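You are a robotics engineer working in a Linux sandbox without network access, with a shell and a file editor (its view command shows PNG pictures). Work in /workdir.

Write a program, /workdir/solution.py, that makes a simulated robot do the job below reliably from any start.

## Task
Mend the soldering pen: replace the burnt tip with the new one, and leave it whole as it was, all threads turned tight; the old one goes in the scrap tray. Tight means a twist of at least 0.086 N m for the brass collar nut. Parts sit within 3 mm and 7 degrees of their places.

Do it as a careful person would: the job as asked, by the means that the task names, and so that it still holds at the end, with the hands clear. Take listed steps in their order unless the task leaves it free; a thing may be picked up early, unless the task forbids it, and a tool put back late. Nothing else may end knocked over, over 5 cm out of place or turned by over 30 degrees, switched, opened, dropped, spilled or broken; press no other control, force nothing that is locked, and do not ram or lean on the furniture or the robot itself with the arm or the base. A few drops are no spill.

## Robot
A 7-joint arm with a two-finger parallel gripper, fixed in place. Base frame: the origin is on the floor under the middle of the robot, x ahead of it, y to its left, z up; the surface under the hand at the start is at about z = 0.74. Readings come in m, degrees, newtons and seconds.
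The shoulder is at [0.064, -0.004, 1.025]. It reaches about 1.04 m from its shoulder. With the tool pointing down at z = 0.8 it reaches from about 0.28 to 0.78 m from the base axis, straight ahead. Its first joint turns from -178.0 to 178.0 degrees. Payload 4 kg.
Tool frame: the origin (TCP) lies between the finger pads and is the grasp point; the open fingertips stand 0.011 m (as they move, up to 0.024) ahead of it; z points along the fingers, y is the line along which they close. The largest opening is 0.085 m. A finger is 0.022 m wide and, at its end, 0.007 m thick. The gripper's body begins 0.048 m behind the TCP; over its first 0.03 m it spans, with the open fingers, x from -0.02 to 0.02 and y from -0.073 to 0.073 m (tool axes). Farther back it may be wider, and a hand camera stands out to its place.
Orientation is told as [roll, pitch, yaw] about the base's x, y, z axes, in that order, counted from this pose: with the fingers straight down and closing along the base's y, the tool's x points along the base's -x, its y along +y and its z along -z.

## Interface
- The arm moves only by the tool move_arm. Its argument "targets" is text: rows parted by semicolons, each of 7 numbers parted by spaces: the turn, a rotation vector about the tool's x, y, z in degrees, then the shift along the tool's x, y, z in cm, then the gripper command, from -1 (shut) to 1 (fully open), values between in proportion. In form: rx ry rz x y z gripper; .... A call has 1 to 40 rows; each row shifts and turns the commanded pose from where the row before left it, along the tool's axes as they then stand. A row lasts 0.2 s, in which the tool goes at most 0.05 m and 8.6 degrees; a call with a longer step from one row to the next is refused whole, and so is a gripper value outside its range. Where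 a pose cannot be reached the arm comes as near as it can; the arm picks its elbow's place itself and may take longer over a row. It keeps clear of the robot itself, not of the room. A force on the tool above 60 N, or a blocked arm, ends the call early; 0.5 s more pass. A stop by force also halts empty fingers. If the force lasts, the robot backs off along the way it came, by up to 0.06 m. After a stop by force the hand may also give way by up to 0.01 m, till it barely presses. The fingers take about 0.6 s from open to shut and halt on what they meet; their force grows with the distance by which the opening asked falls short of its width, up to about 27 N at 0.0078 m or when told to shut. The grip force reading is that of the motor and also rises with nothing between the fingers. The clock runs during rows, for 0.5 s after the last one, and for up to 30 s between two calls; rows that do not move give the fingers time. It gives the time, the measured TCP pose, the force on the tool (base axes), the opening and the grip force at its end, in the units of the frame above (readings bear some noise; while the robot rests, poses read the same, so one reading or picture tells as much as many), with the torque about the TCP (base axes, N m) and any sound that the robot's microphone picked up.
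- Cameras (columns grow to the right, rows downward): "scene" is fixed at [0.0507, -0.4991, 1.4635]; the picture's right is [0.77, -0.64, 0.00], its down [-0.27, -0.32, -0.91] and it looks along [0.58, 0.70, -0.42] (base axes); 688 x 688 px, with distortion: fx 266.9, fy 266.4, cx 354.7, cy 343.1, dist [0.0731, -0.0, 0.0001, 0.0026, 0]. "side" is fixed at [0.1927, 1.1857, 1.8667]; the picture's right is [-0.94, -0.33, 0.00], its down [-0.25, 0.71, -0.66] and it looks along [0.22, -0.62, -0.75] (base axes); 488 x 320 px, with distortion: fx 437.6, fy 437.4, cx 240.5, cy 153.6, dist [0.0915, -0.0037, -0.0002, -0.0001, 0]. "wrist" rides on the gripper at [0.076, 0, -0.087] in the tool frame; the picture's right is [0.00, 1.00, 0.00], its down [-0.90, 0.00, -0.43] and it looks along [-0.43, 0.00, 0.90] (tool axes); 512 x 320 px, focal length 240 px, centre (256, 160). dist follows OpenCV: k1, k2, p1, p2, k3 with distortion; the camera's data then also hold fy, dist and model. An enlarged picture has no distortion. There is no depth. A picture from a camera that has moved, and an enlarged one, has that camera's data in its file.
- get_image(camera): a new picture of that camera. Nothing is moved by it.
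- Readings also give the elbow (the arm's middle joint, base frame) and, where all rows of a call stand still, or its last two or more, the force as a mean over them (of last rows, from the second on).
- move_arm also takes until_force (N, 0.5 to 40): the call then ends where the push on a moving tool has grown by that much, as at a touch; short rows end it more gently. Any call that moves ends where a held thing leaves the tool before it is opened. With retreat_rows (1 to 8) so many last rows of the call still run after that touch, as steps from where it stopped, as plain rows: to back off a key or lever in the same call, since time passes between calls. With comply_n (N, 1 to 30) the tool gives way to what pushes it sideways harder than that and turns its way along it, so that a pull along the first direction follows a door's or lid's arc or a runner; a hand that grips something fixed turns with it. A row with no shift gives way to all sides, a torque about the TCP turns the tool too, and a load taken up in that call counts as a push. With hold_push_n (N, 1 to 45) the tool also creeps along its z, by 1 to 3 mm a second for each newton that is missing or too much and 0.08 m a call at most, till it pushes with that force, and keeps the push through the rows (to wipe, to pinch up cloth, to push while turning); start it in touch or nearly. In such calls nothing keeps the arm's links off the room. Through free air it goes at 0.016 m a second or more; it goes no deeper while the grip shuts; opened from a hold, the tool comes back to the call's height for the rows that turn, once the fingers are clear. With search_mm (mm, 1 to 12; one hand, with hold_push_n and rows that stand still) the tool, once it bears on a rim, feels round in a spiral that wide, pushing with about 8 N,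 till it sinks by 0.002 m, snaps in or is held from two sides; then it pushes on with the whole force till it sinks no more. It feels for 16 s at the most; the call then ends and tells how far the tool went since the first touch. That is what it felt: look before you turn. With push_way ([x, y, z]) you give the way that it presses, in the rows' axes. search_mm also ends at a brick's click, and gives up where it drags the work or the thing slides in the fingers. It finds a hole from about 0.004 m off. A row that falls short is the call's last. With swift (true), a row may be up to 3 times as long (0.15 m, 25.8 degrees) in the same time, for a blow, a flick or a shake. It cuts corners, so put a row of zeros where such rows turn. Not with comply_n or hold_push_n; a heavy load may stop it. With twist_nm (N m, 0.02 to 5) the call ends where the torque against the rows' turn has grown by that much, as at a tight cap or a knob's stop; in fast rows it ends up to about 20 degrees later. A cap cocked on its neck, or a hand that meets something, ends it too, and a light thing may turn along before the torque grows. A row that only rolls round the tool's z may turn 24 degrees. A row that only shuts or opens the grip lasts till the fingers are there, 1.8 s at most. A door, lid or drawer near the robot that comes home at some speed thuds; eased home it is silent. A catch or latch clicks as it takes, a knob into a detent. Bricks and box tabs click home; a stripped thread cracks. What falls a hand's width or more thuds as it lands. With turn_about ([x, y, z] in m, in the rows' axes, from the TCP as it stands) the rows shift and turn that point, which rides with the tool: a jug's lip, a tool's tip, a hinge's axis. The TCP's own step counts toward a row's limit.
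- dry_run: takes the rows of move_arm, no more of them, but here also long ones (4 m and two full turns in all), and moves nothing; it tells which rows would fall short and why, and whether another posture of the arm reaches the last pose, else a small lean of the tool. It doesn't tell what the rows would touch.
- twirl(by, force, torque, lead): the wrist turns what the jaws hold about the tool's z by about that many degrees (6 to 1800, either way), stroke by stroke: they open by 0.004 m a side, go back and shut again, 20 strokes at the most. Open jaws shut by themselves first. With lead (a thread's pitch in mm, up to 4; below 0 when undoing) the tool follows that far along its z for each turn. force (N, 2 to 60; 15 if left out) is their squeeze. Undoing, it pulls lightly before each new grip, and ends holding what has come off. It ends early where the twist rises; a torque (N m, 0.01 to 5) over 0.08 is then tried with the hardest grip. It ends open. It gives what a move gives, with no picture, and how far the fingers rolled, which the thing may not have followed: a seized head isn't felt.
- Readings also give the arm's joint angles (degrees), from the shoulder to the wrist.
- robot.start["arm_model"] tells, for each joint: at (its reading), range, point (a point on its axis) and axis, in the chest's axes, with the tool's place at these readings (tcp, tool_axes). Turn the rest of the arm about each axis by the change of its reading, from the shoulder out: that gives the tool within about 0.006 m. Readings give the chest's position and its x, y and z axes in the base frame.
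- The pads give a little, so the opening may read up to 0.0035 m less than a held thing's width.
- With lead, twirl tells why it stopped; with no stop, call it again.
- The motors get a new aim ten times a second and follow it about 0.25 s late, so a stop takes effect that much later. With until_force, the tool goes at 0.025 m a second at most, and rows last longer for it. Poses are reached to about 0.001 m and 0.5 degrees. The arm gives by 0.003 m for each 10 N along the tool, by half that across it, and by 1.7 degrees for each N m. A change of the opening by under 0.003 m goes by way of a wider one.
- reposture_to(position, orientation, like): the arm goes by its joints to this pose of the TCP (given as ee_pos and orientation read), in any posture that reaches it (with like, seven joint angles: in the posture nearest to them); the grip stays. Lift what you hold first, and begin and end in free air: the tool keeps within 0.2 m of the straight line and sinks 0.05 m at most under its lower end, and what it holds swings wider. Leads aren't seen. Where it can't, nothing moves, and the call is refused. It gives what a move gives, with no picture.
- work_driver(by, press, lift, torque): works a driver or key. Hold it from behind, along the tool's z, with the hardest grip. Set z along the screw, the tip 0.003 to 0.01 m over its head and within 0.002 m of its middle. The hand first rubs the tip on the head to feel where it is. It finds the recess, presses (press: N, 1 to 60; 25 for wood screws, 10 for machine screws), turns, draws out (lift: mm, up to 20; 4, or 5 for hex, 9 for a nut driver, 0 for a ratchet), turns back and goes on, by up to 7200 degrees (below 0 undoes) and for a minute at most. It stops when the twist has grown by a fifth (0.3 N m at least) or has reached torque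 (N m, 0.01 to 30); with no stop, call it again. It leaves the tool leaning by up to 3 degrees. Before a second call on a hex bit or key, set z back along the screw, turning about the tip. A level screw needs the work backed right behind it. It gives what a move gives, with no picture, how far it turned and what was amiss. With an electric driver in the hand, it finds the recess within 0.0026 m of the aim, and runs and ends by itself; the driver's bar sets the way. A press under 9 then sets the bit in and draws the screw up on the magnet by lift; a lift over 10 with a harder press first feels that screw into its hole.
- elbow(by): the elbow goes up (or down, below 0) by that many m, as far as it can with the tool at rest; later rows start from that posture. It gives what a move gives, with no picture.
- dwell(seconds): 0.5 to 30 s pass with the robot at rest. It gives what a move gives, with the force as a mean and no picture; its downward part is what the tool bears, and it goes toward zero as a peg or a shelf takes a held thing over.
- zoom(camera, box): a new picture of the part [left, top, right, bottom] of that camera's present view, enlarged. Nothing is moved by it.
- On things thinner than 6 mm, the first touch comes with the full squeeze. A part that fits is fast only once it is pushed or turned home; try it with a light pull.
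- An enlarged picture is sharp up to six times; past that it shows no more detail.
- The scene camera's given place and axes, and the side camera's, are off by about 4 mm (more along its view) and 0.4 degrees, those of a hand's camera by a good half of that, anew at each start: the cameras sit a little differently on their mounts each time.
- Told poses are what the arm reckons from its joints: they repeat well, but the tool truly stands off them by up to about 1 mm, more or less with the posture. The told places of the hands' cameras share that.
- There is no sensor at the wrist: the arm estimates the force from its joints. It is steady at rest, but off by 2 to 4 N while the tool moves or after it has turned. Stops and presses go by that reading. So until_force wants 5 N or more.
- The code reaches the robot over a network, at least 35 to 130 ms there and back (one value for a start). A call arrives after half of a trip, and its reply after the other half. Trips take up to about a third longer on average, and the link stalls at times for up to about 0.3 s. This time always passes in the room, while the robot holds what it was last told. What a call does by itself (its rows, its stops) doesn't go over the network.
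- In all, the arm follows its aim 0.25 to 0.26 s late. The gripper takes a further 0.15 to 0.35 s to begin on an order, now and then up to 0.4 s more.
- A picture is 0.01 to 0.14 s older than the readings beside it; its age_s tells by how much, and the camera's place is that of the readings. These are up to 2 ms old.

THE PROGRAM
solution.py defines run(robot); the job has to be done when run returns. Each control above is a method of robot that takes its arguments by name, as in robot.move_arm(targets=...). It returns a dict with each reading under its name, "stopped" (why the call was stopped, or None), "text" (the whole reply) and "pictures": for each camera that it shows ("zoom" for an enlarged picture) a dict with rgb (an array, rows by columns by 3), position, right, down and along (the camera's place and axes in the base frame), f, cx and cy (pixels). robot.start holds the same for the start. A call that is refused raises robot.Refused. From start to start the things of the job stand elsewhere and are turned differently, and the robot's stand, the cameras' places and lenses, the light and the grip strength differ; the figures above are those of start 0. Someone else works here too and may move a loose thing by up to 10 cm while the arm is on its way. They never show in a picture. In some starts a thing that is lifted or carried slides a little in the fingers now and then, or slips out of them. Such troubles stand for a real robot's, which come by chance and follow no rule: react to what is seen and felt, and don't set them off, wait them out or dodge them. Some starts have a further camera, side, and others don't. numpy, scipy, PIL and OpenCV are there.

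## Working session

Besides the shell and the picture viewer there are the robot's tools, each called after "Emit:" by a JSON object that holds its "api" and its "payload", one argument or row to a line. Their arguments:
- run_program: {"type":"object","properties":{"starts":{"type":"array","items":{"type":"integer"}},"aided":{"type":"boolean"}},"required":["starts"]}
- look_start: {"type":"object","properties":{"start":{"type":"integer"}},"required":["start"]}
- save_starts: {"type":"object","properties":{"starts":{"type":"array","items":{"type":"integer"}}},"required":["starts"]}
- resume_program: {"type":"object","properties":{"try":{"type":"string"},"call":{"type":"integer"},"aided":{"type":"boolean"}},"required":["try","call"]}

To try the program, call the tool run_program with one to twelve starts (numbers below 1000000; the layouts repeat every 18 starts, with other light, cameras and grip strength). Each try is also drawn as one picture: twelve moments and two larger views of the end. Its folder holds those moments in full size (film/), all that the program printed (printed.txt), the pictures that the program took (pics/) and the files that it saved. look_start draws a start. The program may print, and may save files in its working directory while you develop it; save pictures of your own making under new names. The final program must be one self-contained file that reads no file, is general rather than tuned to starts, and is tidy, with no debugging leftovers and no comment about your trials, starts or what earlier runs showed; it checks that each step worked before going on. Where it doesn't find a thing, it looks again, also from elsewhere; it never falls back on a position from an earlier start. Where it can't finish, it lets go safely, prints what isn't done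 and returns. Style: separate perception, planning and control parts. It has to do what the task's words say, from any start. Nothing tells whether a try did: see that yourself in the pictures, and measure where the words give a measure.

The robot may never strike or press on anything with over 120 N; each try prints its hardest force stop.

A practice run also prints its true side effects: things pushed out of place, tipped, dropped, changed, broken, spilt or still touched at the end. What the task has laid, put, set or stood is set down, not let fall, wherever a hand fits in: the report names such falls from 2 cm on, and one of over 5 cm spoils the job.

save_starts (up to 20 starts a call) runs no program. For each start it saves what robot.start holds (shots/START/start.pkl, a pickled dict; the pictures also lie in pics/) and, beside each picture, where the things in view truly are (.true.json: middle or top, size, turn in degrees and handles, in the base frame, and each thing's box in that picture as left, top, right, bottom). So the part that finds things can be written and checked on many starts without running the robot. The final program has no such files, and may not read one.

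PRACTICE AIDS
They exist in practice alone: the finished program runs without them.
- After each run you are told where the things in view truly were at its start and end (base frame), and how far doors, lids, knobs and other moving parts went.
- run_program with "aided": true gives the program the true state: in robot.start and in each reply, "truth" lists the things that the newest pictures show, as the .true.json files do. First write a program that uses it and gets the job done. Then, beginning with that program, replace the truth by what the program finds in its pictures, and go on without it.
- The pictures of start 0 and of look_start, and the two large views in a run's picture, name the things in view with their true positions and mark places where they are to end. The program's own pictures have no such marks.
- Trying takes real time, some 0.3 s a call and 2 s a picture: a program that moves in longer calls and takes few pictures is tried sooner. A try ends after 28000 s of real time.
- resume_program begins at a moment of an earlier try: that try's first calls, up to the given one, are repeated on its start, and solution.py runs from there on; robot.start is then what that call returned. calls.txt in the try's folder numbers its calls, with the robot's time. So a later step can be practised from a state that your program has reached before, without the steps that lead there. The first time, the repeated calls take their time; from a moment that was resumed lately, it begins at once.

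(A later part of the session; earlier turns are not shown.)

```bash
cd /workdir && wc -l src/*.py && cat src/a_head.py src/c_plan.py src/d_ctl.py
```

```text
   81 src/a_head.py
  371 src/b_per.py
  102 src/c_plan.py
  150 src/d_ctl.py
  632 src/e_job.py
   52 src/z_dev.py
 1388 total
"""Replace the burnt tip of a soldering pen that stands upright in a clamp.

The collar nut is undone, the barrel is lifted off with the nut hanging on its
flange and stood on the bench, the burnt tip goes into the scrap tray, the new
tip onto the heater pin, the barrel back over it, and the nut is turned tight.

Lengths are in metres and angles in degrees unless a name or comment says otherwise.
"""
import copy
from collections import namedtuple
from contextlib import suppress

import cv2
import numpy as np
from scipy.spatial.transform import Rotation

# ----------------------------------------------------------------------------
# The robot and the equipment
# ----------------------------------------------------------------------------

UP = np.array([0.0, 0.0, 1.0])
TOOL_DOWN = np.diag([-1.0, 1.0, -1.0])
CAMERA_PLACE = np.array([0.0758, 0.0, -0.0866])     # in the tool frame
CAMERA_AXES = np.array([[0, 1, 0], [-0.9027, 0, -0.4303], [-0.4303, 0, 0.9027]]).T
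FULL_OPENING = 0.085
WORK_OPENING = 0.034
FULL_SQUEEZE = 0.0078           # shortfall of the opening that gives the hardest grip
FINGER_LENGTH = 0.0235          # from the TCP to the ends of nearly shut fingers
FINGER_WIDTH = 0.022
BENCH_HEIGHT = 0.74             # nominal; measured again on the pen

# Turned parts from their foot upward, in mm: (radius, height, edges), where the
# edges to look for are "o", the rim at this height, and "|", the flank above it.
HANDLE = [(11.4, -45.0, "o"), (8.6, -34.0, ""), (7.5, -33.6, "o"), (7.5, -24.2, "")]
NUT = [(11.1, 0.0, "o"), (10.7, 10.5, ""), (10.75, 12.9, "o")]
BARREL = [(5.7, 0.0, "|"), (5.6, 49.0, ""), (5.45, 51.3, "o"), (3.17, 51.35, "o")]
BARREL_MOUTH = BARREL[1:]
TIP = [(4.0, 0.0, "o|"), (4.0, 24.1, "o"), (2.8, 25.2, "o|"), (2.75, 32.9, "o|"), (0.72, 45.1, "o")]
TIP_POINT = [(2.8, 25.2, ""), *TIP[-2:]]
TIP_SIDE = [TIP[0], (4.0, 24.1, "|"), (2.8, 25.2, "|"), (2.75, 32.9, "|"), (0.72, 45.1, "")]

# Heights on the pen count from the seat, the step on which the tip stands.
SEAT_OVER_BENCH = 0.160
NUT_FOOT = -0.031
BARREL_FOOT = -0.024
PIN_TOP = 0.019
TIP_LENGTH, TIP_WIDTH = 0.045, 0.008
NUT_SAG = 0.007                 # how far the nut hangs below a lifted barrel's foot
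NUT_WIDTH = 0.0206
PITCH = 0.001
THREAD_LENGTH = 0.006
TIGHT_TORQUE = 0.086            # N m
SLIP_LEVER = 0.01               # twist at which the pads slip round the nut, per newton of squeeze

REST_SIZE, REST_TOP, TIP_PEG, PEG_HEIGHT = (0.19, 0.056), 0.010, 0.070, 0.012
TRAY_SIZE, TRAY_FLOOR, TRAY_RIM = (0.13, 0.10), 0.004, 0.018


def unit(vector):
    vector = np.asarray(vector, float)
    return vector / np.linalg.norm(vector, axis=-1, keepdims=True)


def level(angle):
    """The horizontal unit vector with this heading."""
    return np.array([np.cos(np.radians(angle)), np.sin(np.radians(angle)), 0.0])


def heading(vector):
    return np.degrees(np.arctan2(vector[1], vector[0]))


def at_height(point, z):
    return np.array([point[0], point[1], z])


def apart(first, second):
    """Distance in the ground plan."""
    return np.linalg.norm(np.asarray(first)[..., :2] - np.asarray(second)[..., :2], axis=-1)


# ----------------------------------------------------------------------------
# Planning
# ----------------------------------------------------------------------------

def tool_axes(yaw, lean=0.0):
    """Fingers down, the camera facing the heading yaw, the hand leaning to the camera's side."""
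    return Rotation.from_euler("yz", [-lean, yaw], degrees=True).as_matrix() @ TOOL_DOWN


def home_yaw(point):
    """The yaw that leaves the wrist most of its range for clockwise turns over a point."""
    return heading(point) - 38


class Reach:
    """Where the arm can hold the tool pointing down."""

    NEAREST = 0.36              # to the shoulder's axis; any nearer, and the upper arm swings over it

    def __init__(self, start):
        joints = np.array(start["arm_model"]["point"])
        self.shoulder = start["chest position"] + at_height(joints[0], joints[1, 2])
        self.length = np.linalg.norm(joints[3] - joints[1]) + np.linalg.norm(joints[5] - joints[3]) - 0.002
        self.hand = np.linalg.norm(start["arm_model"]["tcp"] - joints[5])

    def ceiling(self, points):
        rise = np.sqrt(np.maximum(self.length ** 2 - apart(points, self.shoulder) ** 2, 0))
        return self.shoulder[2] + rise - self.hand

    def drawn_in(self, point):
        """The point, moved level along its bearing until it is in easy reach."""
        farthest = np.sqrt((self.length - 0.02) ** 2 - (point[2] + self.hand - self.shoulder[2]) ** 2)
        radius = np.clip(apart(point, self.shoulder), self.NEAREST, farthest)
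        return at_height(self.shoulder + radius * level(heading(point - self.shoulder)), point[2])

    def working_posture(self, point):
        """Rough joint angles for the hand over a point, with the elbow up and every joint far from its ends."""
        return [heading(point - self.shoulder), 15, 0, 80, 0, 85, 140]

    def crossing(self, start, goal, height):
        """Points from over start to over goal, no lower than this height as far as the arm reaches."""
        points = np.linspace(start, goal, int(apart(start, goal) / 0.03) + 3)
        points[:, 2] = np.maximum(points[:, 2], np.minimum(height, self.ceiling(points)))
        return points


def wrist_yaw(yaw, point):
    """This yaw, give or take whole turns, within the range that the wrist has over a point."""
    return heading(point) - (heading(point) - yaw) % 360


def hand_clearance(point, yaw, posts):
    """The least distance from a lowered hand to these upright things."""
    discs = [(point, 0.045), (point - 0.076 * level(yaw), 0.045),
             (point + 0.045 * level(yaw + 90), 0.025), (point - 0.045 * level(yaw + 90), 0.025)]
    return min(apart(centre, post) - radius for centre, radius in discs for post in posts)


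def clear_yaw(point, posts):
    """The yaw nearest to home at which a lowered hand keeps clear of these upright things."""
    return max(home_yaw(point) - np.arange(0, 111, 5),
               key=lambda yaw: min(hand_clearance(point, yaw, posts), 0.05) + 1e-4 * yaw)


def yaw_across(point, angle, posts):
    """The clearer of the yaws at which the fingers close across a part lying with this heading."""
    yaws = np.clip(wrist_yaw(np.array([angle, angle + 180]), point), heading(point) - 345, heading(point) - 15)
    return max(yaws, key=lambda yaw: hand_clearance(point, yaw, posts))


def lookouts(centre, height):
    """Places from which to look for something: first over the centre, then round it."""
    for radius, bearing in ((0, 0), (0.15, 90), (0.15, -90), (0.15, 180), (0.35, 90), (0.35, -90)):
        yield at_height(centre + radius * level(heading(centre) + bearing), height)


def choose_parking(grid, room, seat, reach, keep_clear):
    """A bare spot on the bench near the pen, on the robot's side of it; or None."""
    from_pen = apart(grid, seat)
    allowed = ((room > 0.03) & (from_pen > 0.1) & ((grid - seat) @ level(home_yaw(seat)) < 0)
               & (reach.ceiling(grid) > seat[2] + 0.12) & (apart(grid, reach.shoulder) > reach.NEAREST))
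    merit = np.minimum(room, 0.06) - 0.2 * from_pen
    for point in keep_clear:
        merit += 0.5 * np.minimum(apart(grid, point), 0.12)
    if not allowed.any():
        return None
    return grid[allowed][merit[allowed].argmax()]


def choose_swing(grid, room, reach, posts):
    """A bare spot and a yaw at which the hand can lean far both ways without meeting these posts; or None."""
    usable = (room > 0.035) & (reach.ceiling(grid) > grid[..., 2] + 0.28)
    spots, roominess, choices = grid[usable], np.minimum(room[usable], 0.06), []
    for yaw in heading(posts[0]) + np.r_[60:121:15, 240:301:15]:
        sweep = spots[:, None] + np.linspace(-0.16, 0.22, 20)[:, None] * level(yaw)
        radius = apart(sweep, reach.shoulder)
        clearance = np.min([apart(sweep, post).min(1) for post in posts], axis=0)
        allowed = (clearance > 0.075) & (radius.min(1) > reach.NEAREST) & (radius.max(1) < reach.length - 0.05)
        merit = roominess + np.minimum(clearance, 0.1) - 0.2 * apart(spots, posts[0]) - 0.2 * radius.max(1)
        choices += [(merit[index], spots[index], yaw) for index in np.flatnonzero(allowed)]
    return max(choices, key=lambda choice: choice[0])[1:] if choices else None

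# ----------------------------------------------------------------------------
# Control
# ----------------------------------------------------------------------------

class Setback(Exception):
    """A step did not work."""


class Slipped(Setback):
    """The held part is no longer in the fingers."""


class Stuck(Setback):
    """The held part resists being lifted."""


class Cramped(Setback):
    """The arm cannot follow a way from its present posture."""


class Arm:
    """Moves the tool by poses in the base frame and keeps track of the commanded pose."""

    def __init__(self, robot):
        self.robot, self.reading = robot, robot.start
        self.aim, self.aim_axes = self.position, self.axes
        self.opening = FULL_OPENING

    @property
    def position(self):
        return np.array(self.reading["ee_pos"])

    @property
    def axes(self):
        return Rotation.from_euler("xyz", self.reading["orientation"], degrees=True).as_matrix() @ TOOL_DOWN

    @property
    def yaw(self):
        """The commanded yaw, with whole turns counted as the last joint stands."""
        rough = heading(self.aim) + self.reading["joint angles"][6] - 180
        return rough + (heading(self.aim_axes[:, 1]) + 90 - rough) % 360 - 180

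    @property
    def width(self):
        return self.reading["grip_width"]

    @property
    def squeeze(self):
        return self.reading["grip_force"]

    def rows_to(self, position, axes, step, turn=8.0):
        """Rows of at most this step and turn from the aim to a pose, which becomes the aim."""
        shift = position - self.aim
        rotation = Rotation.from_matrix(self.aim_axes.T @ axes).as_rotvec(degrees=True)
        count = int(np.ceil(max(np.linalg.norm(shift) / step, np.linalg.norm(rotation) / turn, 1) - 1e-6))
        rows = []
        for index in range(count):
            frame = self.aim_axes @ Rotation.from_rotvec(rotation * index / count, degrees=True).as_matrix()
            rows.append([*rotation / count, *100 * shift @ frame / count])
        self.aim, self.aim_axes = np.array(position), axes
        return rows

    def send(self, rows, touch=None):
        """Run rows; returns whether they ended early at a push of touch newtons."""
        limits = {"until_force": touch} if touch else {}
        grip = 2 * self.opening / FULL_OPENING - 1
        for first in range(0, len(rows), 40):
            targets = "; ".join(" ".join(f"{value:.4f}" for value in (*row, grip)) for row in rows[first:first + 40])
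            try:
                self.reading = self.robot.move_arm(targets=targets, **limits)
                stopped = self.reading["stopped"] or next((key for key in self.reading if "out of reach" in key), None)
            except self.robot.Refused:
                stopped = "the call was refused"
            if stopped:
                self.aim, self.aim_axes = self.position, self.axes
                if "left the tool" in stopped:
                    raise Slipped("the part slipped out of the fingers")
                if touch and "force" in stopped:
                    return True
                raise (Cramped if "out of reach" in stopped else Setback)(f"the arm did not get there ({stopped})")
        return False

    def move(self, position, axes=None, step=0.04, touch=None, trim=False):
        """Go straight to a pose; with trim, also take out most of the present tracking error."""
        axes = self.aim_axes if axes is None else axes
        if trim:
            self.aim = self.aim + 0.7 * (self.position - self.aim)
            error = Rotation.from_matrix(self.aim_axes.T @ self.axes).as_rotvec()
            self.aim_axes = self.aim_axes @ Rotation.from_rotvec(0.5 * error).as_matrix()
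        return self.send(self.rows_to(position, axes, step), touch)

    def follow(self, poses, step):
        """Go through poses in one call; a pose given twice makes a sharp corner."""
        self.send([row for position, axes in poses for row in self.rows_to(position, axes, step)])

    def roll(self, angle, sink=0.0):
        """Turn clockwise (seen from above) about the tool's axis while sinking along it."""
        count = int(np.ceil(abs(angle) / 20))
        self.aim = self.aim + sink * self.aim_axes[:, 2]
        self.aim_axes = self.aim_axes @ Rotation.from_euler("z", angle, degrees=True).as_matrix()
        self.send([[0, 0, angle / count, 0, 0, 100 * sink / count]] * count)

    def set_opening(self, opening):
        if opening != self.opening:
            self.opening = opening
            self.send([[0] * 6])

    def settle(self):
        self.reading = self.robot.dwell(seconds=0.5)

    def take_posture(self, position, yaw, joints):
        """Swing through free air to a fingers-down pose, in the posture nearest to these joint angles."""
        with suppress(self.robot.Refused):
            self.reading = self.robot.reposture_to(position=position.tolist(), orientation=[0.0, 0.0, float(yaw)],
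                                                   like=[float(angle) for angle in joints])
            self.aim, self.aim_axes = self.position, self.axes

    def raise_elbow(self):
        """Undo the swing of the elbow that quick rolls of the wrist bring."""
        self.reading = self.robot.elbow(by=0.3)


class Eyes:
    """Takes pictures with the hand camera, corrected for the way it sits on its mount."""

    def __init__(self, robot, arm):
        self.robot, self.arm = robot, arm
        self.first = View(robot.start["pictures"]["wrist"])
        self.mount_error = np.zeros(6)

    def uncorrected_wide(self):
        return View(self.robot.get_image(camera="wrist")["pictures"]["wrist"])

    def wide(self):
        return self.uncorrected_wide().corrected(self.mount_error)

    def uncorrected_close_up(self, point, size):
        """An enlarged view, size high at the distance of the point on which it is centred."""
        self.arm.settle()
        local = ((point - self.arm.position) @ self.arm.axes - CAMERA_PLACE) @ CAMERA_AXES - self.mount_error[:3]
        frame = np.array(self.first.rgb.shape[1::-1])
        half = frame / 2 * np.clip(self.first.focal * size / abs(local[2]) / frame[1], 1 / 6, 1)
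        middle = np.clip(self.first.centre + self.first.focal * local[:2] / local[2], half, frame - half)
        box = [int(round(value)) for value in (*(middle - half), *(middle + half))]
        return View(self.robot.zoom(camera="wrist", box=box)["pictures"]["zoom"])

    def close_up(self, point, size):
        return self.uncorrected_close_up(point, size).corrected(self.mount_error)
```

```bash
cd /workdir && cat src/e_job.py
```

```text
# ----------------------------------------------------------------------------
# The job
# ----------------------------------------------------------------------------

# top is the outline that shows between the fingers, hold the TCP's height over the foot, and
# grip the opening asked for: on the barrel it is too wide to catch the tip's neck by mistake.
Part = namedtuple("Part", "name profile top screens width length hold grip")
SLEEVE = Part("barrel", BARREL, BARREL_MOUTH, [(NUT, 0.0)], 0.0103, 0.051, 0.0385, 0.0062)
OLD_TIP = Part("burnt tip", TIP, TIP_POINT, [], TIP_WIDTH, TIP_LENGTH, 0.0265, 0.0)
NEW_TIP = OLD_TIP._replace(name="new tip")

# Where a part stands, how far it must rise to be free, and the hand's yaw there.
Place = namedtuple("Place", "foot depth yaw")
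Load = namedtuple("Load", "part origin")

SEEN, CLEARLY_SEEN = 0.4, 0.47  # least match of an outline that is expected, and of one that is searched for
SHARP = 0.85                    # a match so good that no second view is needed
ELBOW_ROOM = 0.012              # least clearance of the lowered hand from the pen's axis
TOUCH = 6                       # N
STROKE = 170                    # turn of the wrist per grip on the nut
SPIN_FORCE, CINCH_FORCE = 15, 25
NUDGES = [(0, 0), (0, 0), (0.0012, 0), (-0.0012, 0), (0, 0.0012), (0, -0.0012), (0.0024, 0), (-0.0024, 0)]
ATTEMPTS = 5


class Job:
    def __init__(self, robot):
        self.arm = Arm(robot)
        self.eyes = Eyes(robot, self.arm)
        self.reach = Reach(robot.start)
        self.seat = self.tray = self.rest = None
        self.load = self.tight_rise = self.hardest_grip = None
        self.overviews, self.last_at = [], {}

    @property
    def bench(self):
        return BENCH_HEIGHT if self.seat is None else self.seat[2] - SEAT_OVER_BENCH

    @property
    def holding(self):
        return self.load is not None and self.arm.width > self.load.part.grip + 0.001 and self.arm.squeeze > 3

    def on_pen(self, part):
        """A part's place on the pen; the barrel's leaves the wrist room to twist it anticlockwise."""
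        if part is SLEEVE:
            return Place(self.seat + BARREL_FOOT * UP, TIP_LENGTH - BARREL_FOOT + NUT_SAG, home_yaw(self.seat) - 90)
        return Place(self.seat, PIN_TOP, home_yaw(self.seat))

    def ground(self, points):
        """The points of the bench, the tray's floor or the tip rest that are under these."""
        height = self.bench
        for board, size, top in ((self.tray, TRAY_SIZE, TRAY_FLOOR), (self.rest, REST_SIZE, REST_TOP)):
            if board:
                height = np.where(covers(board, size, points), self.bench + top, height)
        return points * [1, 1, 0] + np.multiply.outer(height, UP)

    def bench_grid(self, cell):
        return ground_grid(at_height(self.seat, self.bench), 0.3, cell)

    # Getting about

    def route(self, goal, yaw):
        """Poses that lead up, across above the pen's top, and down to the goal."""
        if goal[2] > self.reach.ceiling(goal):
            raise Setback("the place is out of the arm's reach")
        if apart(self.arm.aim, goal) < 0.005:
            points = np.linspace(self.arm.aim, goal, 3)
        else:
            points = self.reach.crossing(self.arm.aim, goal, self.bench + SEAT_OVER_BENCH + 0.12)
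            if self.seat is not None and (points[apart(points, self.seat) < 0.075, 2] < self.seat[2] + 0.08).any():
                raise Setback("the arm cannot pass high enough over the pen")
        yaws = np.linspace(self.arm.yaw, wrist_yaw(yaw, goal), len(points))
        poses = [(point, tool_axes(angle)) for point, angle in zip(points, yaws)]
        return [poses[0], *poses, poses[-1], (goal, tool_axes(yaw))]

    def unwind(self):
        """Rise into free air and take up the working posture."""
        with suppress(Cramped):
            self.arm.move(self.reach.crossing(self.arm.aim, self.arm.aim, self.bench + 0.33)[0], step=0.02)
        high = self.reach.drawn_in(at_height(self.arm.aim, max(self.arm.aim[2], self.bench + 0.39)))
        self.arm.take_posture(high, home_yaw(high), self.reach.working_posture(high))

    def travel(self, goal, yaw=None):
        yaw, step = home_yaw(goal) if yaw is None else yaw, 0.015 if self.load else 0.04
        try:
            self.arm.follow(self.route(goal, yaw), step)
        except Cramped:
            self.unwind()
            self.arm.follow(self.route(goal, yaw), step)

    def over_pen(self, height):
        self.travel(self.seat + height * UP)

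    def search(self, name, finder, centre):
        """Look from here, then from other places round the centre, until finder(view) gives something."""
        found = finder(self.eyes.wide())
        for lookout in lookouts(centre, self.bench + 0.33):
            if found is not None:
                break
            self.travel(self.reach.drawn_in(lookout))
            found = finder(self.eyes.wide())
        if found is None:
            raise Setback(f"the {name} was not found")
        return found

    # Looking at parts

    def sight(self, part, feet, search):
        """The foot of an upright part that stands within search of one of these feet, or None."""
        for guess in feet:
            view = self.eyes.close_up(guess + part.length / 2 * UP, 0.05 + search)
            foot, quality = locate_upright(view, [(part.profile, 0.0)], guess, search, part.screens)
            if quality > CLEARLY_SEEN:
                return foot
        return None

    def note_boards(self, view):
        self.tray = find_tray(view, self.bench) or self.tray
        self.rest = find_rest(view, self.bench) or self.rest

    def likely_feet(self, part, view):
        """Where a part may stand: where it was last, or on the pegs of the rest in this view."""
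        if part is NEW_TIP:
            self.note_boards(view)
        ends = (-1, 1) if part is NEW_TIP and self.rest else ()
        pegs = [self.rest.centre + end * TIP_PEG * level(self.rest.angle) for end in ends]
        return [*sorted(pegs, key=np.linalg.norm), self.ground(self.last_at[part.name])]

    def look_at(self, point):
        self.travel(self.reach.drawn_in(at_height(point - 0.07 * level(home_yaw(point)), self.seat[2] + 0.1)))

    def changed_spots(self, part, overview):
        """Where something other than the other parts has come to lie since an overview; the nearest first."""
        self.travel(overview.tcp)
        self.arm.raise_elbow()
        view = self.eyes.wide()
        self.note_boards(view)
        grid = self.bench_grid(0.002)
        clear = (free_room(overview, grid) > 0.006) | (self.ground(grid)[..., 2] > self.bench)
        spots = find_changes(overview, view, grid, clear & (self.reach.ceiling(grid) > self.seat[2]))
        others = [point for name, point in self.last_at.items() if name != part.name]
        return sorted((spot for spot in spots if apart(others, spot).min() > 0.025),
                      key=lambda spot: apart(spot, self.last_at[part.name]))

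    def examine(self, part, spot):
        """Yields where the part's foot may be if it is at this spot; a tip that lies there is stood up first."""
        def colour_fits(middle, axis):
            return part is SLEEVE or looks_burnt(view, middle, axis) == (part is OLD_TIP)

        self.look_at(spot)
        view = self.eyes.close_up(spot, 0.09)
        foot, standing = locate_upright(view, [(part.profile, 0.0)], self.ground(spot), 0.025, part.screens)
        middle, angle, lying = locate_lying_tip(view, self.ground(spot), 0.022)
        if standing > SEEN and (part is SLEEVE or standing > lying) and colour_fits(foot + part.length / 2 * UP, UP):
            yield foot
        if lying > SEEN and part is not SLEEVE and colour_fits(middle + part.width / 2 * UP, level(angle)):
            yield self.stand_up(part, middle)

    def sightings(self, part):
        """Yields what each further look gives for the foot of a part that is not on the pen."""
        def in_likely_place(view):
            return self.sight(part, self.likely_feet(part, view), 0.025)

        self.look_at(self.last_at[part.name])
        yield in_likely_place(self.eyes.wide())
        for overview in self.overviews:
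            for spot in self.changed_spots(part, overview):
                yield from self.examine(part, spot)
        yield self.search(part.name, in_likely_place, self.last_at[part.name])

    def close_in(self, part, foot):
        """A part's place as seen from right above this foot, or None if it does not stand there."""
        yaw = clear_yaw(foot, [self.seat])
        if hand_clearance(foot, yaw, [self.seat]) < ELBOW_ROOM:
            return None
        for height, search in ((0.055, 0.012), (0.035, 0.002)):
            self.travel(foot + (part.length + height) * UP, yaw)
            foot = self.sight(part, [self.ground(foot)], search)
            if foot is None:
                return None
        self.last_at[part.name] = foot
        return Place(foot, PEG_HEIGHT, yaw)

    def locate(self, part):
        """The place in which a part stands, on the pen or elsewhere."""
        self.arm.set_opening(WORK_OPENING)
        if apart(self.last_at[part.name], self.seat) < 0.03:
            self.over_pen(0.08)
            if self.sight(part, [self.on_pen(part).foot], 0.003) is not None:
                return self.on_pen(part)
        for foot in self.sightings(part):
            place = foot is not None and self.close_in(part, foot)
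            if place:
                return place
        raise Setback(f"the {part.name} was not found where the hand can take it")

    def hang(self):
        """How far below the TCP the held part's foot is; it may have slid in the fingers."""
        part = self.load.part
        if not self.holding:
            raise Slipped(f"the {part.name} is not in the fingers")
        hang, quality = measure_hang(self.eyes.close_up(self.arm.position - 0.012 * UP, 0.06), part.top, part.hold)
        if quality < SEEN:
            raise Setback(f"the {part.name} does not sit straight in the fingers")
        return hang

    def bare_spot_in(self, view):
        grid = self.bench_grid(0.003)
        keep_clear = [self.rest.centre] if self.rest else []
        if self.tray:
            keep_clear.append(self.tray.centre - 0.07 * level(home_yaw(self.tray.centre)))
        return choose_parking(grid, free_room(view, grid), self.seat, self.reach, keep_clear)

    def bare_spot(self):
        foot = self.search("bare spot on the bench", self.bare_spot_in, self.seat)
        return Place(foot, NUT_SAG, clear_yaw(foot, [self.seat]))

    def come_over_tray(self):
        """Go low over the scrap tray, following it if it is moved; returns a place on its floor."""
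        def look():
            return self.search("scrap tray", lambda view: find_tray(view, self.bench), self.seat)

        self.tray = self.tray or look()
        self.travel(self.reach.drawn_in(at_height(self.tray.centre, self.seat[2] + 0.1)))
        for _ in range(ATTEMPTS):
            self.tray = look()
            yaw = clear_yaw(self.tray.centre, [self.seat, self.last_at[SLEEVE.name]])
            foot = at_height(self.tray.centre + 0.015 * level(yaw), self.bench + TRAY_FLOOR)
            if np.linalg.norm(foot + 0.15 * UP - self.arm.aim) < 0.015:
                return Place(foot, TRAY_RIM, yaw)
            self.travel(foot + 0.15 * UP, yaw)
        raise Setback("the scrap tray is not seen under the hand")

    # Handling parts

    def hover(self, place):
        """The point over a place at which the held part is well clear of it."""
        height = place.foot[2] + place.depth + self.load.part.hold + 0.035
        return at_height(place.foot, min(height, self.reach.ceiling(place.foot)))

    def take(self, part, place):
        """Grip an upright part and draw it up out of its place."""
        self.arm.set_opening(WORK_OPENING)
        self.travel(place.foot + (part.length + 0.035) * UP, place.yaw)
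        self.arm.move(place.foot + (part.hold + 0.02) * UP, step=0.02, trim=True)
        self.arm.move(place.foot + part.hold * UP, step=0.005, touch=2 * TOUCH, trim=True)
        if abs(self.arm.position[2] - place.foot[2] - part.hold) > 0.004:
            raise Setback(f"something is in the way beside the {part.name}")
        self.grip(part)
        self.load = Load(part, place)
        if not self.work_free() or self.arm.move(self.hover(place), step=0.005, touch=2 * TOUCH):
            raise Stuck(f"the {part.name} does not come free")
        if self.hang() > part.hold + 0.006:
            raise Setback(f"the {part.name} slid down in the fingers")

    def grip(self, part):
        """Shut the fingers on a part; a grip that reads wide bears on edges and is renewed a little turned."""
        self.arm.set_opening(part.grip)
        if self.arm.width > part.width + 0.0005:
            self.arm.set_opening(part.width + 0.008)
            self.arm.roll(22)
            self.arm.set_opening(part.grip)
        if abs(self.arm.width - part.width) > 0.0015:
            raise Setback(f"the fingers missed the {part.name}")

    def work_free(self):
        """Lift the held part a little, twisting it under a light pull wherever it sticks.

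        The undone nut settles into the start of its thread when it is let go, so the barrel is twisted anticlockwise.
        """
        free = self.arm.aim + 0.018 * UP
        for _ in range(4):
            if not self.arm.move(free, step=0.003, touch=TOUCH) and self.arm.position[2] > free[2] - 0.003:
                return True
            self.arm.roll(-25 if self.load.part is SLEEVE else 25, sink=-0.003)
        return False

    def bring(self, place):
        """Carry the held part to just above a place, unless it is there already."""
        if apart(self.arm.aim, place.foot) < 0.005:
            return
        hover = self.hover(place)
        short = hover + 0.03 * level(heading(self.arm.aim - hover))
        self.travel(at_height(short, min(hover[2], self.reach.ceiling(short))), place.yaw)
        if place.foot[2] + place.depth + self.hang() + 0.003 > self.arm.aim[2]:
            raise Setback(f"the {self.load.part.name} slid down in the fingers")
        self.arm.move(hover, step=0.015)

    def lower(self, place):
        """Lower the held part until it stands in its place, trying a little to each side if it catches."""
        axes, hang = tool_axes(place.yaw), self.hang()
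        entry = at_height(place.foot, min(self.arm.aim[2], place.foot[2] + place.depth + hang + 0.006))
        self.arm.move(entry, axes, step=0.005, touch=2 * TOUCH, trim=True)
        for nudge in NUDGES:
            foot = place.foot + axes[:, :2] @ nudge
            self.arm.move(at_height(foot, self.arm.aim[2] - 0.001), axes, trim=True)
            touched = self.arm.move(foot + (hang - 0.006) * UP, step=0.004, touch=TOUCH, trim=True)
            hang = self.hang()
            if touched and abs(self.arm.position[2] - hang - foot[2]) < 0.003:
                return
            self.arm.move(self.arm.aim + 0.004 * UP)
        raise Setback(f"the {self.load.part.name} does not go into its place")

    def put(self, place):
        """Stand the held part in a place, and see that it stands there."""
        part = self.load.part
        self.bring(place)
        with suppress(Slipped):
            self.lower(place)
        self.release()
        self.arm.move(at_height(place.foot, max(self.arm.aim[2], place.foot[2] + part.length + 0.05)), step=0.015)
        if self.sight(part, [place.foot], 0.003) is None:
            raise Setback(f"the {part.name} is not seen standing in its place")

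    def lay(self, place):
        """Set the held part down leaning, so that it tips onto its side as the fingers open."""
        axes = tool_axes(place.yaw, lean=20)
        touch_down = place.foot - self.hang() * axes[:, 2]
        self.arm.move(touch_down + 0.02 * UP, axes, step=0.025)
        self.arm.move(touch_down - 0.002 * UP, step=0.003, touch=TOUCH)
        self.release(0.02)
        self.arm.move(place.foot + 0.165 * UP, tool_axes(place.yaw), step=0.025)

    def release(self, opening=WORK_OPENING):
        if self.load:
            self.last_at[self.load.part.name] = self.arm.position
        self.load = None
        self.arm.set_opening(opening)

    def free_hand(self):
        """After a setback, put a held part back, or else on the bench, and open the fingers."""
        for place in (lambda: self.load.origin, self.bare_spot):
            if self.holding and self.load.origin:
                with suppress(Setback):
                    self.put(place())
        if self.holding:
            self.arm.move(at_height(self.arm.aim, self.bench + FINGER_LENGTH), step=0.005, touch=TOUCH)
        self.release()

    # Picking up a fallen tip

    def sight_lying(self, guess):
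        """The foot and the heading of a lying tip as seen from close above."""
        self.come_beside_pen(guess + 0.1 * UP, clear_yaw(guess, [self.seat]))
        middle, angle, quality = locate_lying_tip(self.eyes.close_up(guess, 0.075), self.ground(guess), 0.015)
        if quality < SEEN:
            raise Setback("no tip is seen lying there")
        return middle - TIP_LENGTH / 2 * level(angle), angle

    def come_beside_pen(self, point, yaw):
        if hand_clearance(point, yaw, [self.seat]) < ELBOW_ROOM:
            raise Setback("the pen leaves the hand no room there")
        self.travel(point, yaw)

    def pinch(self, part, points, axes):
        """Grip a lying tip with the finger ends, from the first of these points that the TCP gets down to."""
        self.arm.set_opening(part.width + 0.01)
        for point in points:
            self.arm.move(point + 0.03 * UP, axes, step=0.02)
            self.arm.settle()
            self.arm.move(point, step=0.004, touch=TOUCH, trim=True)
            if self.arm.position[2] < point[2] + 0.002:
                self.arm.set_opening(0)
                break
        if not part.width / 2 < self.arm.width < part.width + 0.001:
            raise Setback(f"the fingers missed the lying {part.name}")
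        self.load = Load(part, None)
        self.arm.move(self.arm.aim + 0.03 * UP, step=0.005)

    def set_down(self, point, axes):
        """Lower a pinched tip until it touches, which is due with the TCP at this point, and leave it there."""
        self.arm.move(point + 0.02 * UP, axes, step=0.015)
        self.arm.settle()
        self.arm.move(point - 0.002 * UP, step=0.003, touch=TOUCH, trim=True)
        self.release()
        self.arm.move(point + 0.08 * UP, step=0.02)

    def stand_up(self, part, guess):
        """Stand a lying tip on a bare spot; returns its foot, or None if that does not work.

        The tip is laid where the hand has room, gripped again at a slant and swung upright.
        """
        def room_in(view):
            grid = self.bench_grid(0.005)
            return choose_swing(grid, free_room(view, grid), self.reach, [self.seat, self.last_at[SLEEVE.name]])

        try:
            self.travel(self.overviews[0].tcp)
            spot, swing_yaw = self.search("room to stand the tip up", room_in, self.seat)
            self.shift_lying(part, *self.sight_lying(guess), spot, swing_yaw)
            return self.swing_upright(part, *self.sight_lying(spot + 0.01 * level(swing_yaw)))
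        except Setback as setback:
            print(f"Setback while trying to stand the {part.name} up: {setback}.")
            self.free_hand()
            return None

    def shift_lying(self, part, foot, angle, spot, new_angle):
        point = foot + 0.012 * level(angle) + FINGER_LENGTH * UP
        yaw = yaw_across(point, angle, [self.seat])
        self.come_beside_pen(point + 0.05 * UP, yaw)
        self.pinch(part, [point + shift * level(angle) for shift in (0, -0.014, 0.014)], tool_axes(yaw))
        yaw = new_angle + 180 * round((yaw - angle) / 180)
        self.travel(spot + (FINGER_LENGTH + 0.03) * UP, yaw)
        self.set_down(spot + FINGER_LENGTH * UP, tool_axes(yaw))

    def swing_upright(self, part, foot, angle):
        slant, swung = tool_axes(angle, lean=-55), tool_axes(angle, lean=35)
        point = foot + 0.0175 * level(angle) - slant @ [-FINGER_WIDTH / 2, 0, FINGER_LENGTH]
        self.travel(point + 0.1 * UP, angle)
        self.pinch(part, [point], slant)
        self.set_down(foot - swung @ slant.T @ (foot + part.width / 2 * UP - point), swung)
        self.travel(foot + 0.12 * UP)
        self.arm.raise_elbow()
        return foot

    # Turning the nut

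    def surround_nut(self, turned=0.0):
        """Put the open fingers round the nut, with the wrist this far clockwise from home."""
        grip_point = self.seat + 0.0003 * UP
        self.arm.set_opening(WORK_OPENING)
        if np.linalg.norm(self.arm.aim - self.seat) > 0.005:
            self.over_pen(0.06)
            self.arm.move(self.seat + 0.02 * UP, step=0.02, trim=True)
            self.arm.move(grip_point, step=0.005, touch=2 * TOUCH, trim=True)
            if self.arm.position[2] > grip_point[2] + 0.003:
                raise Setback("the fingers do not get down to the nut")
        missing = self.arm.yaw - (home_yaw(self.seat) - turned)
        if abs(missing) > 5:
            self.arm.roll(missing)
        self.arm.move(grip_point, tool_axes(home_yaw(self.seat) - turned), trim=True)

    def grip_nut(self, force=None):
        """Squeeze the nut with about this force, or as hard as the fingers can."""
        hardest = force is None or force >= self.hardest_grip
        self.arm.set_opening(0 if hardest else NUT_WIDTH - FULL_SQUEEZE * force / self.hardest_grip)
        if abs(self.arm.width - NUT_WIDTH) > 0.0025:
            raise Setback("the fingers missed the nut")
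        if hardest:
            self.hardest_grip = self.arm.squeeze

    def spin_nut(self, travel, force=None):
        """Screw the nut down by this length (up, if negative); ends holding it."""
        angle = 360 * travel / PITCH
        strokes = int(np.ceil(abs(angle) / STROKE))
        for _ in range(strokes):
            self.surround_nut(max(-angle / strokes, 0))
            self.grip_nut(force)
            self.arm.roll(angle / strokes, travel / strokes)

    def nut_rise(self):
        """How far the nut stands above the place where it was first found tight."""
        fits = []
        for turned in (0, 40, 80):
            self.surround_nut(turned)
            fits.append(measure_nut_rise(self.eyes.close_up(self.seat - 0.026 * UP, 0.045), self.seat))
            if fits[-1][1] > SHARP:
                break
        rise, quality = max(fits, key=lambda fit: fit[1])
        if quality < SEEN:
            raise Setback("the nut is not seen on the pen")
        self.tight_rise = rise if self.tight_rise is None else self.tight_rise
        return rise - self.tight_rise

    def nut_lifts_freely(self):
        held = self.arm.aim
        resisted = self.arm.move(held + 0.005 * UP, step=0.001, touch=TOUCH)
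        self.arm.move(held, step=0.002)
        return not resisted

    def cinch_nut(self):
        """Turn on in small steps until the nut stands fast; returns the twist that it bore, or 0.

        The arm's estimate of the torque is too coarse for this, so the grip serves as a slipping
        clutch: once the nut stops, its corners pry the fingers apart at a twist set by the squeeze.
        """
        for _ in range(3):
            self.surround_nut()
            self.grip_nut(CINCH_FORCE)
            narrowest, squeezes = self.arm.width, []
            for _ in range(STROKE // 7):
                self.arm.roll(7)
                if self.arm.width > narrowest + 0.0005:
                    squeezes.append(self.arm.squeeze)
                    narrowest = self.arm.width
                if len(squeezes) == 2:
                    return SLIP_LEVER * min(squeezes)
                narrowest = min(narrowest, self.arm.width)
        return 0.0

    def leave_nut(self):
        self.arm.set_opening(WORK_OPENING)
        self.over_pen(0.08)
        self.arm.raise_elbow()

    # The steps

    def measure_pen(self):
        """Find the pen, calibrate the hand camera on the fingers and on it, and note what lies round it."""
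        self.arm.set_opening(WORK_OPENING)
        self.unwind()
        guess = find_pen(self.eyes.first, self.arm.aim)
        for lookout in lookouts(0.55 * level(heading(self.eyes.first.tcp)), self.bench + 0.39):
            if guess is None:
                self.travel(self.reach.drawn_in(lookout))
                guess = find_pen(self.eyes.wide(), lookout)
            if guess is not None and self.inspect_pen(guess):
                return
            guess = None
        raise Setback("the pen was not found")

    def inspect_pen(self, guess):
        """Look closely at a likely pen; returns whether it is one."""
        self.travel(self.reach.drawn_in(guess - 0.2 * level(heading(guess)) + 0.21 * UP))
        foreground = self.eyes.uncorrected_wide()
        self.travel(self.reach.drawn_in(guess - 0.06 * level(home_yaw(guess)) + 0.21 * UP))
        pads = self.eyes.uncorrected_close_up(self.arm.position + self.arm.axes @ [0.011, 0, 0.003], 0.055)
        self.eyes.mount_error, quality = calibrate_on_pads(pads)
        overview = self.eyes.uncorrected_wide()
        guess = find_pen(overview.corrected(self.eyes.mount_error), guess)
        if guess is None or quality < 0.7:
            return False
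        guess, quality = locate_upright(self.eyes.close_up(guess, 0.1), whole_pen(), guess, 0.02)
        if quality < SEEN:
            return False
        self.travel(guess + 0.08 * UP)
        views = []
        for turn in (0, STROKE / 2, STROKE / 2):
            if turn:
                self.arm.move(self.arm.aim, tool_axes(self.arm.yaw - turn))
            views.append(self.eyes.uncorrected_close_up(guess + 0.005 * UP, 0.065))
        self.arm.roll(-STROKE)
        self.arm.raise_elbow()
        mount_error, seat, quality = calibrate_on_pen(pads, views, self.eyes.mount_error, guess)
        if quality < 0.55:
            return False
        self.eyes.mount_error, self.seat = mount_error, seat
        self.overviews = [view.corrected(mount_error) for view in (overview, foreground)]
        self.note_boards(self.overviews[0])
        self.last_at = {SLEEVE.name: seat, OLD_TIP.name: seat, NEW_TIP.name: self.rest.centre if self.rest else seat}
        return True

    def undo_nut(self):
        for _ in range(6):
            left = max(THREAD_LENGTH + 0.0005 - self.nut_rise(), 0.0004)
            self.spin_nut(-min(left, 0.0033))
            if left < 0.0036 and self.nut_lifts_freely():
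                self.leave_nut()
                return
        raise Setback("the nut does not come off its thread")

    def take_off_barrel(self):
        place = self.locate(SLEEVE)
        if apart(place.foot, self.seat) > 0.005:
            return
        self.over_pen(0.1)
        parking = self.bare_spot()
        try:
            self.take(SLEEVE, place)
        except Stuck:
            self.free_hand()
            self.undo_nut()
            raise
        if self.sight(OLD_TIP, [self.seat], 0.003) is None:
            raise Setback("the burnt tip is not seen on the pen under the lifted barrel")
        self.put(parking)

    def scrap_old_tip(self):
        if apart(self.last_at[OLD_TIP.name], self.seat) > 0.03:
            self.come_over_tray()
            if burnt_tip_in_tray(self.eyes.wide(), self.bench):
                return
        self.take(OLD_TIP, self.locate(OLD_TIP))
        self.lay(self.come_over_tray())
        if not burnt_tip_in_tray(self.eyes.wide(), self.bench):
            raise Setback("the burnt tip is not seen in the tray")

    def fit(self, part):
        place = self.locate(part)
        if apart(place.foot, self.seat) > 0.005:
            self.take(part, place)
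            self.put(self.on_pen(part))

    def tighten_nut(self):
        rise = self.nut_rise()
        for _ in range(6):
            if rise < 0.0008:
                break
            travel = min(rise, 0.0033)
            self.spin_nut(travel, SPIN_FORCE)
            before, rise = rise, self.nut_rise()
            if rise > 0.001 and before - rise < travel / 4:
                self.spin_nut(-0.4 * PITCH)
        else:
            raise Setback("the nut does not run down its thread")
        if self.cinch_nut() < 1.5 * TIGHT_TORQUE:
            raise Setback("the nut was not felt to be tight")
        if self.nut_rise() > 0.001:
            raise Setback("the nut stands too high")
        self.leave_nut()

    def withdraw(self):
        self.travel(self.reach.drawn_in(at_height(0.8 * self.arm.aim, self.bench + 0.36)))

    def attempt(self, name, step):
        """Do a step, beginning it anew after a setback; returns whether it got done."""
        for _ in range(ATTEMPTS):
            try:
                step()
                return True
            except Setback as setback:
                print(f"Setback while trying to {name}: {setback}.")
                with suppress(Setback):
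                    self.free_hand()
        return False


def run(robot):
    job = Job(robot)
    steps = [("find the pen", job.measure_pen),
             ("undo the collar nut", job.undo_nut),
             ("take off the barrel", job.take_off_barrel),
             ("put the burnt tip in the scrap tray", job.scrap_old_tip),
             ("fit the new tip", lambda: job.fit(NEW_TIP)),
             ("put the barrel back", lambda: job.fit(SLEEVE)),
             ("tighten the collar nut", job.tighten_nut)]
    while steps and job.attempt(*steps[0]):
        steps.pop(0)
    if steps:
        print("Not done:", "; ".join(name for name, _ in steps))
    with suppress(Setback):
        job.withdraw()
```

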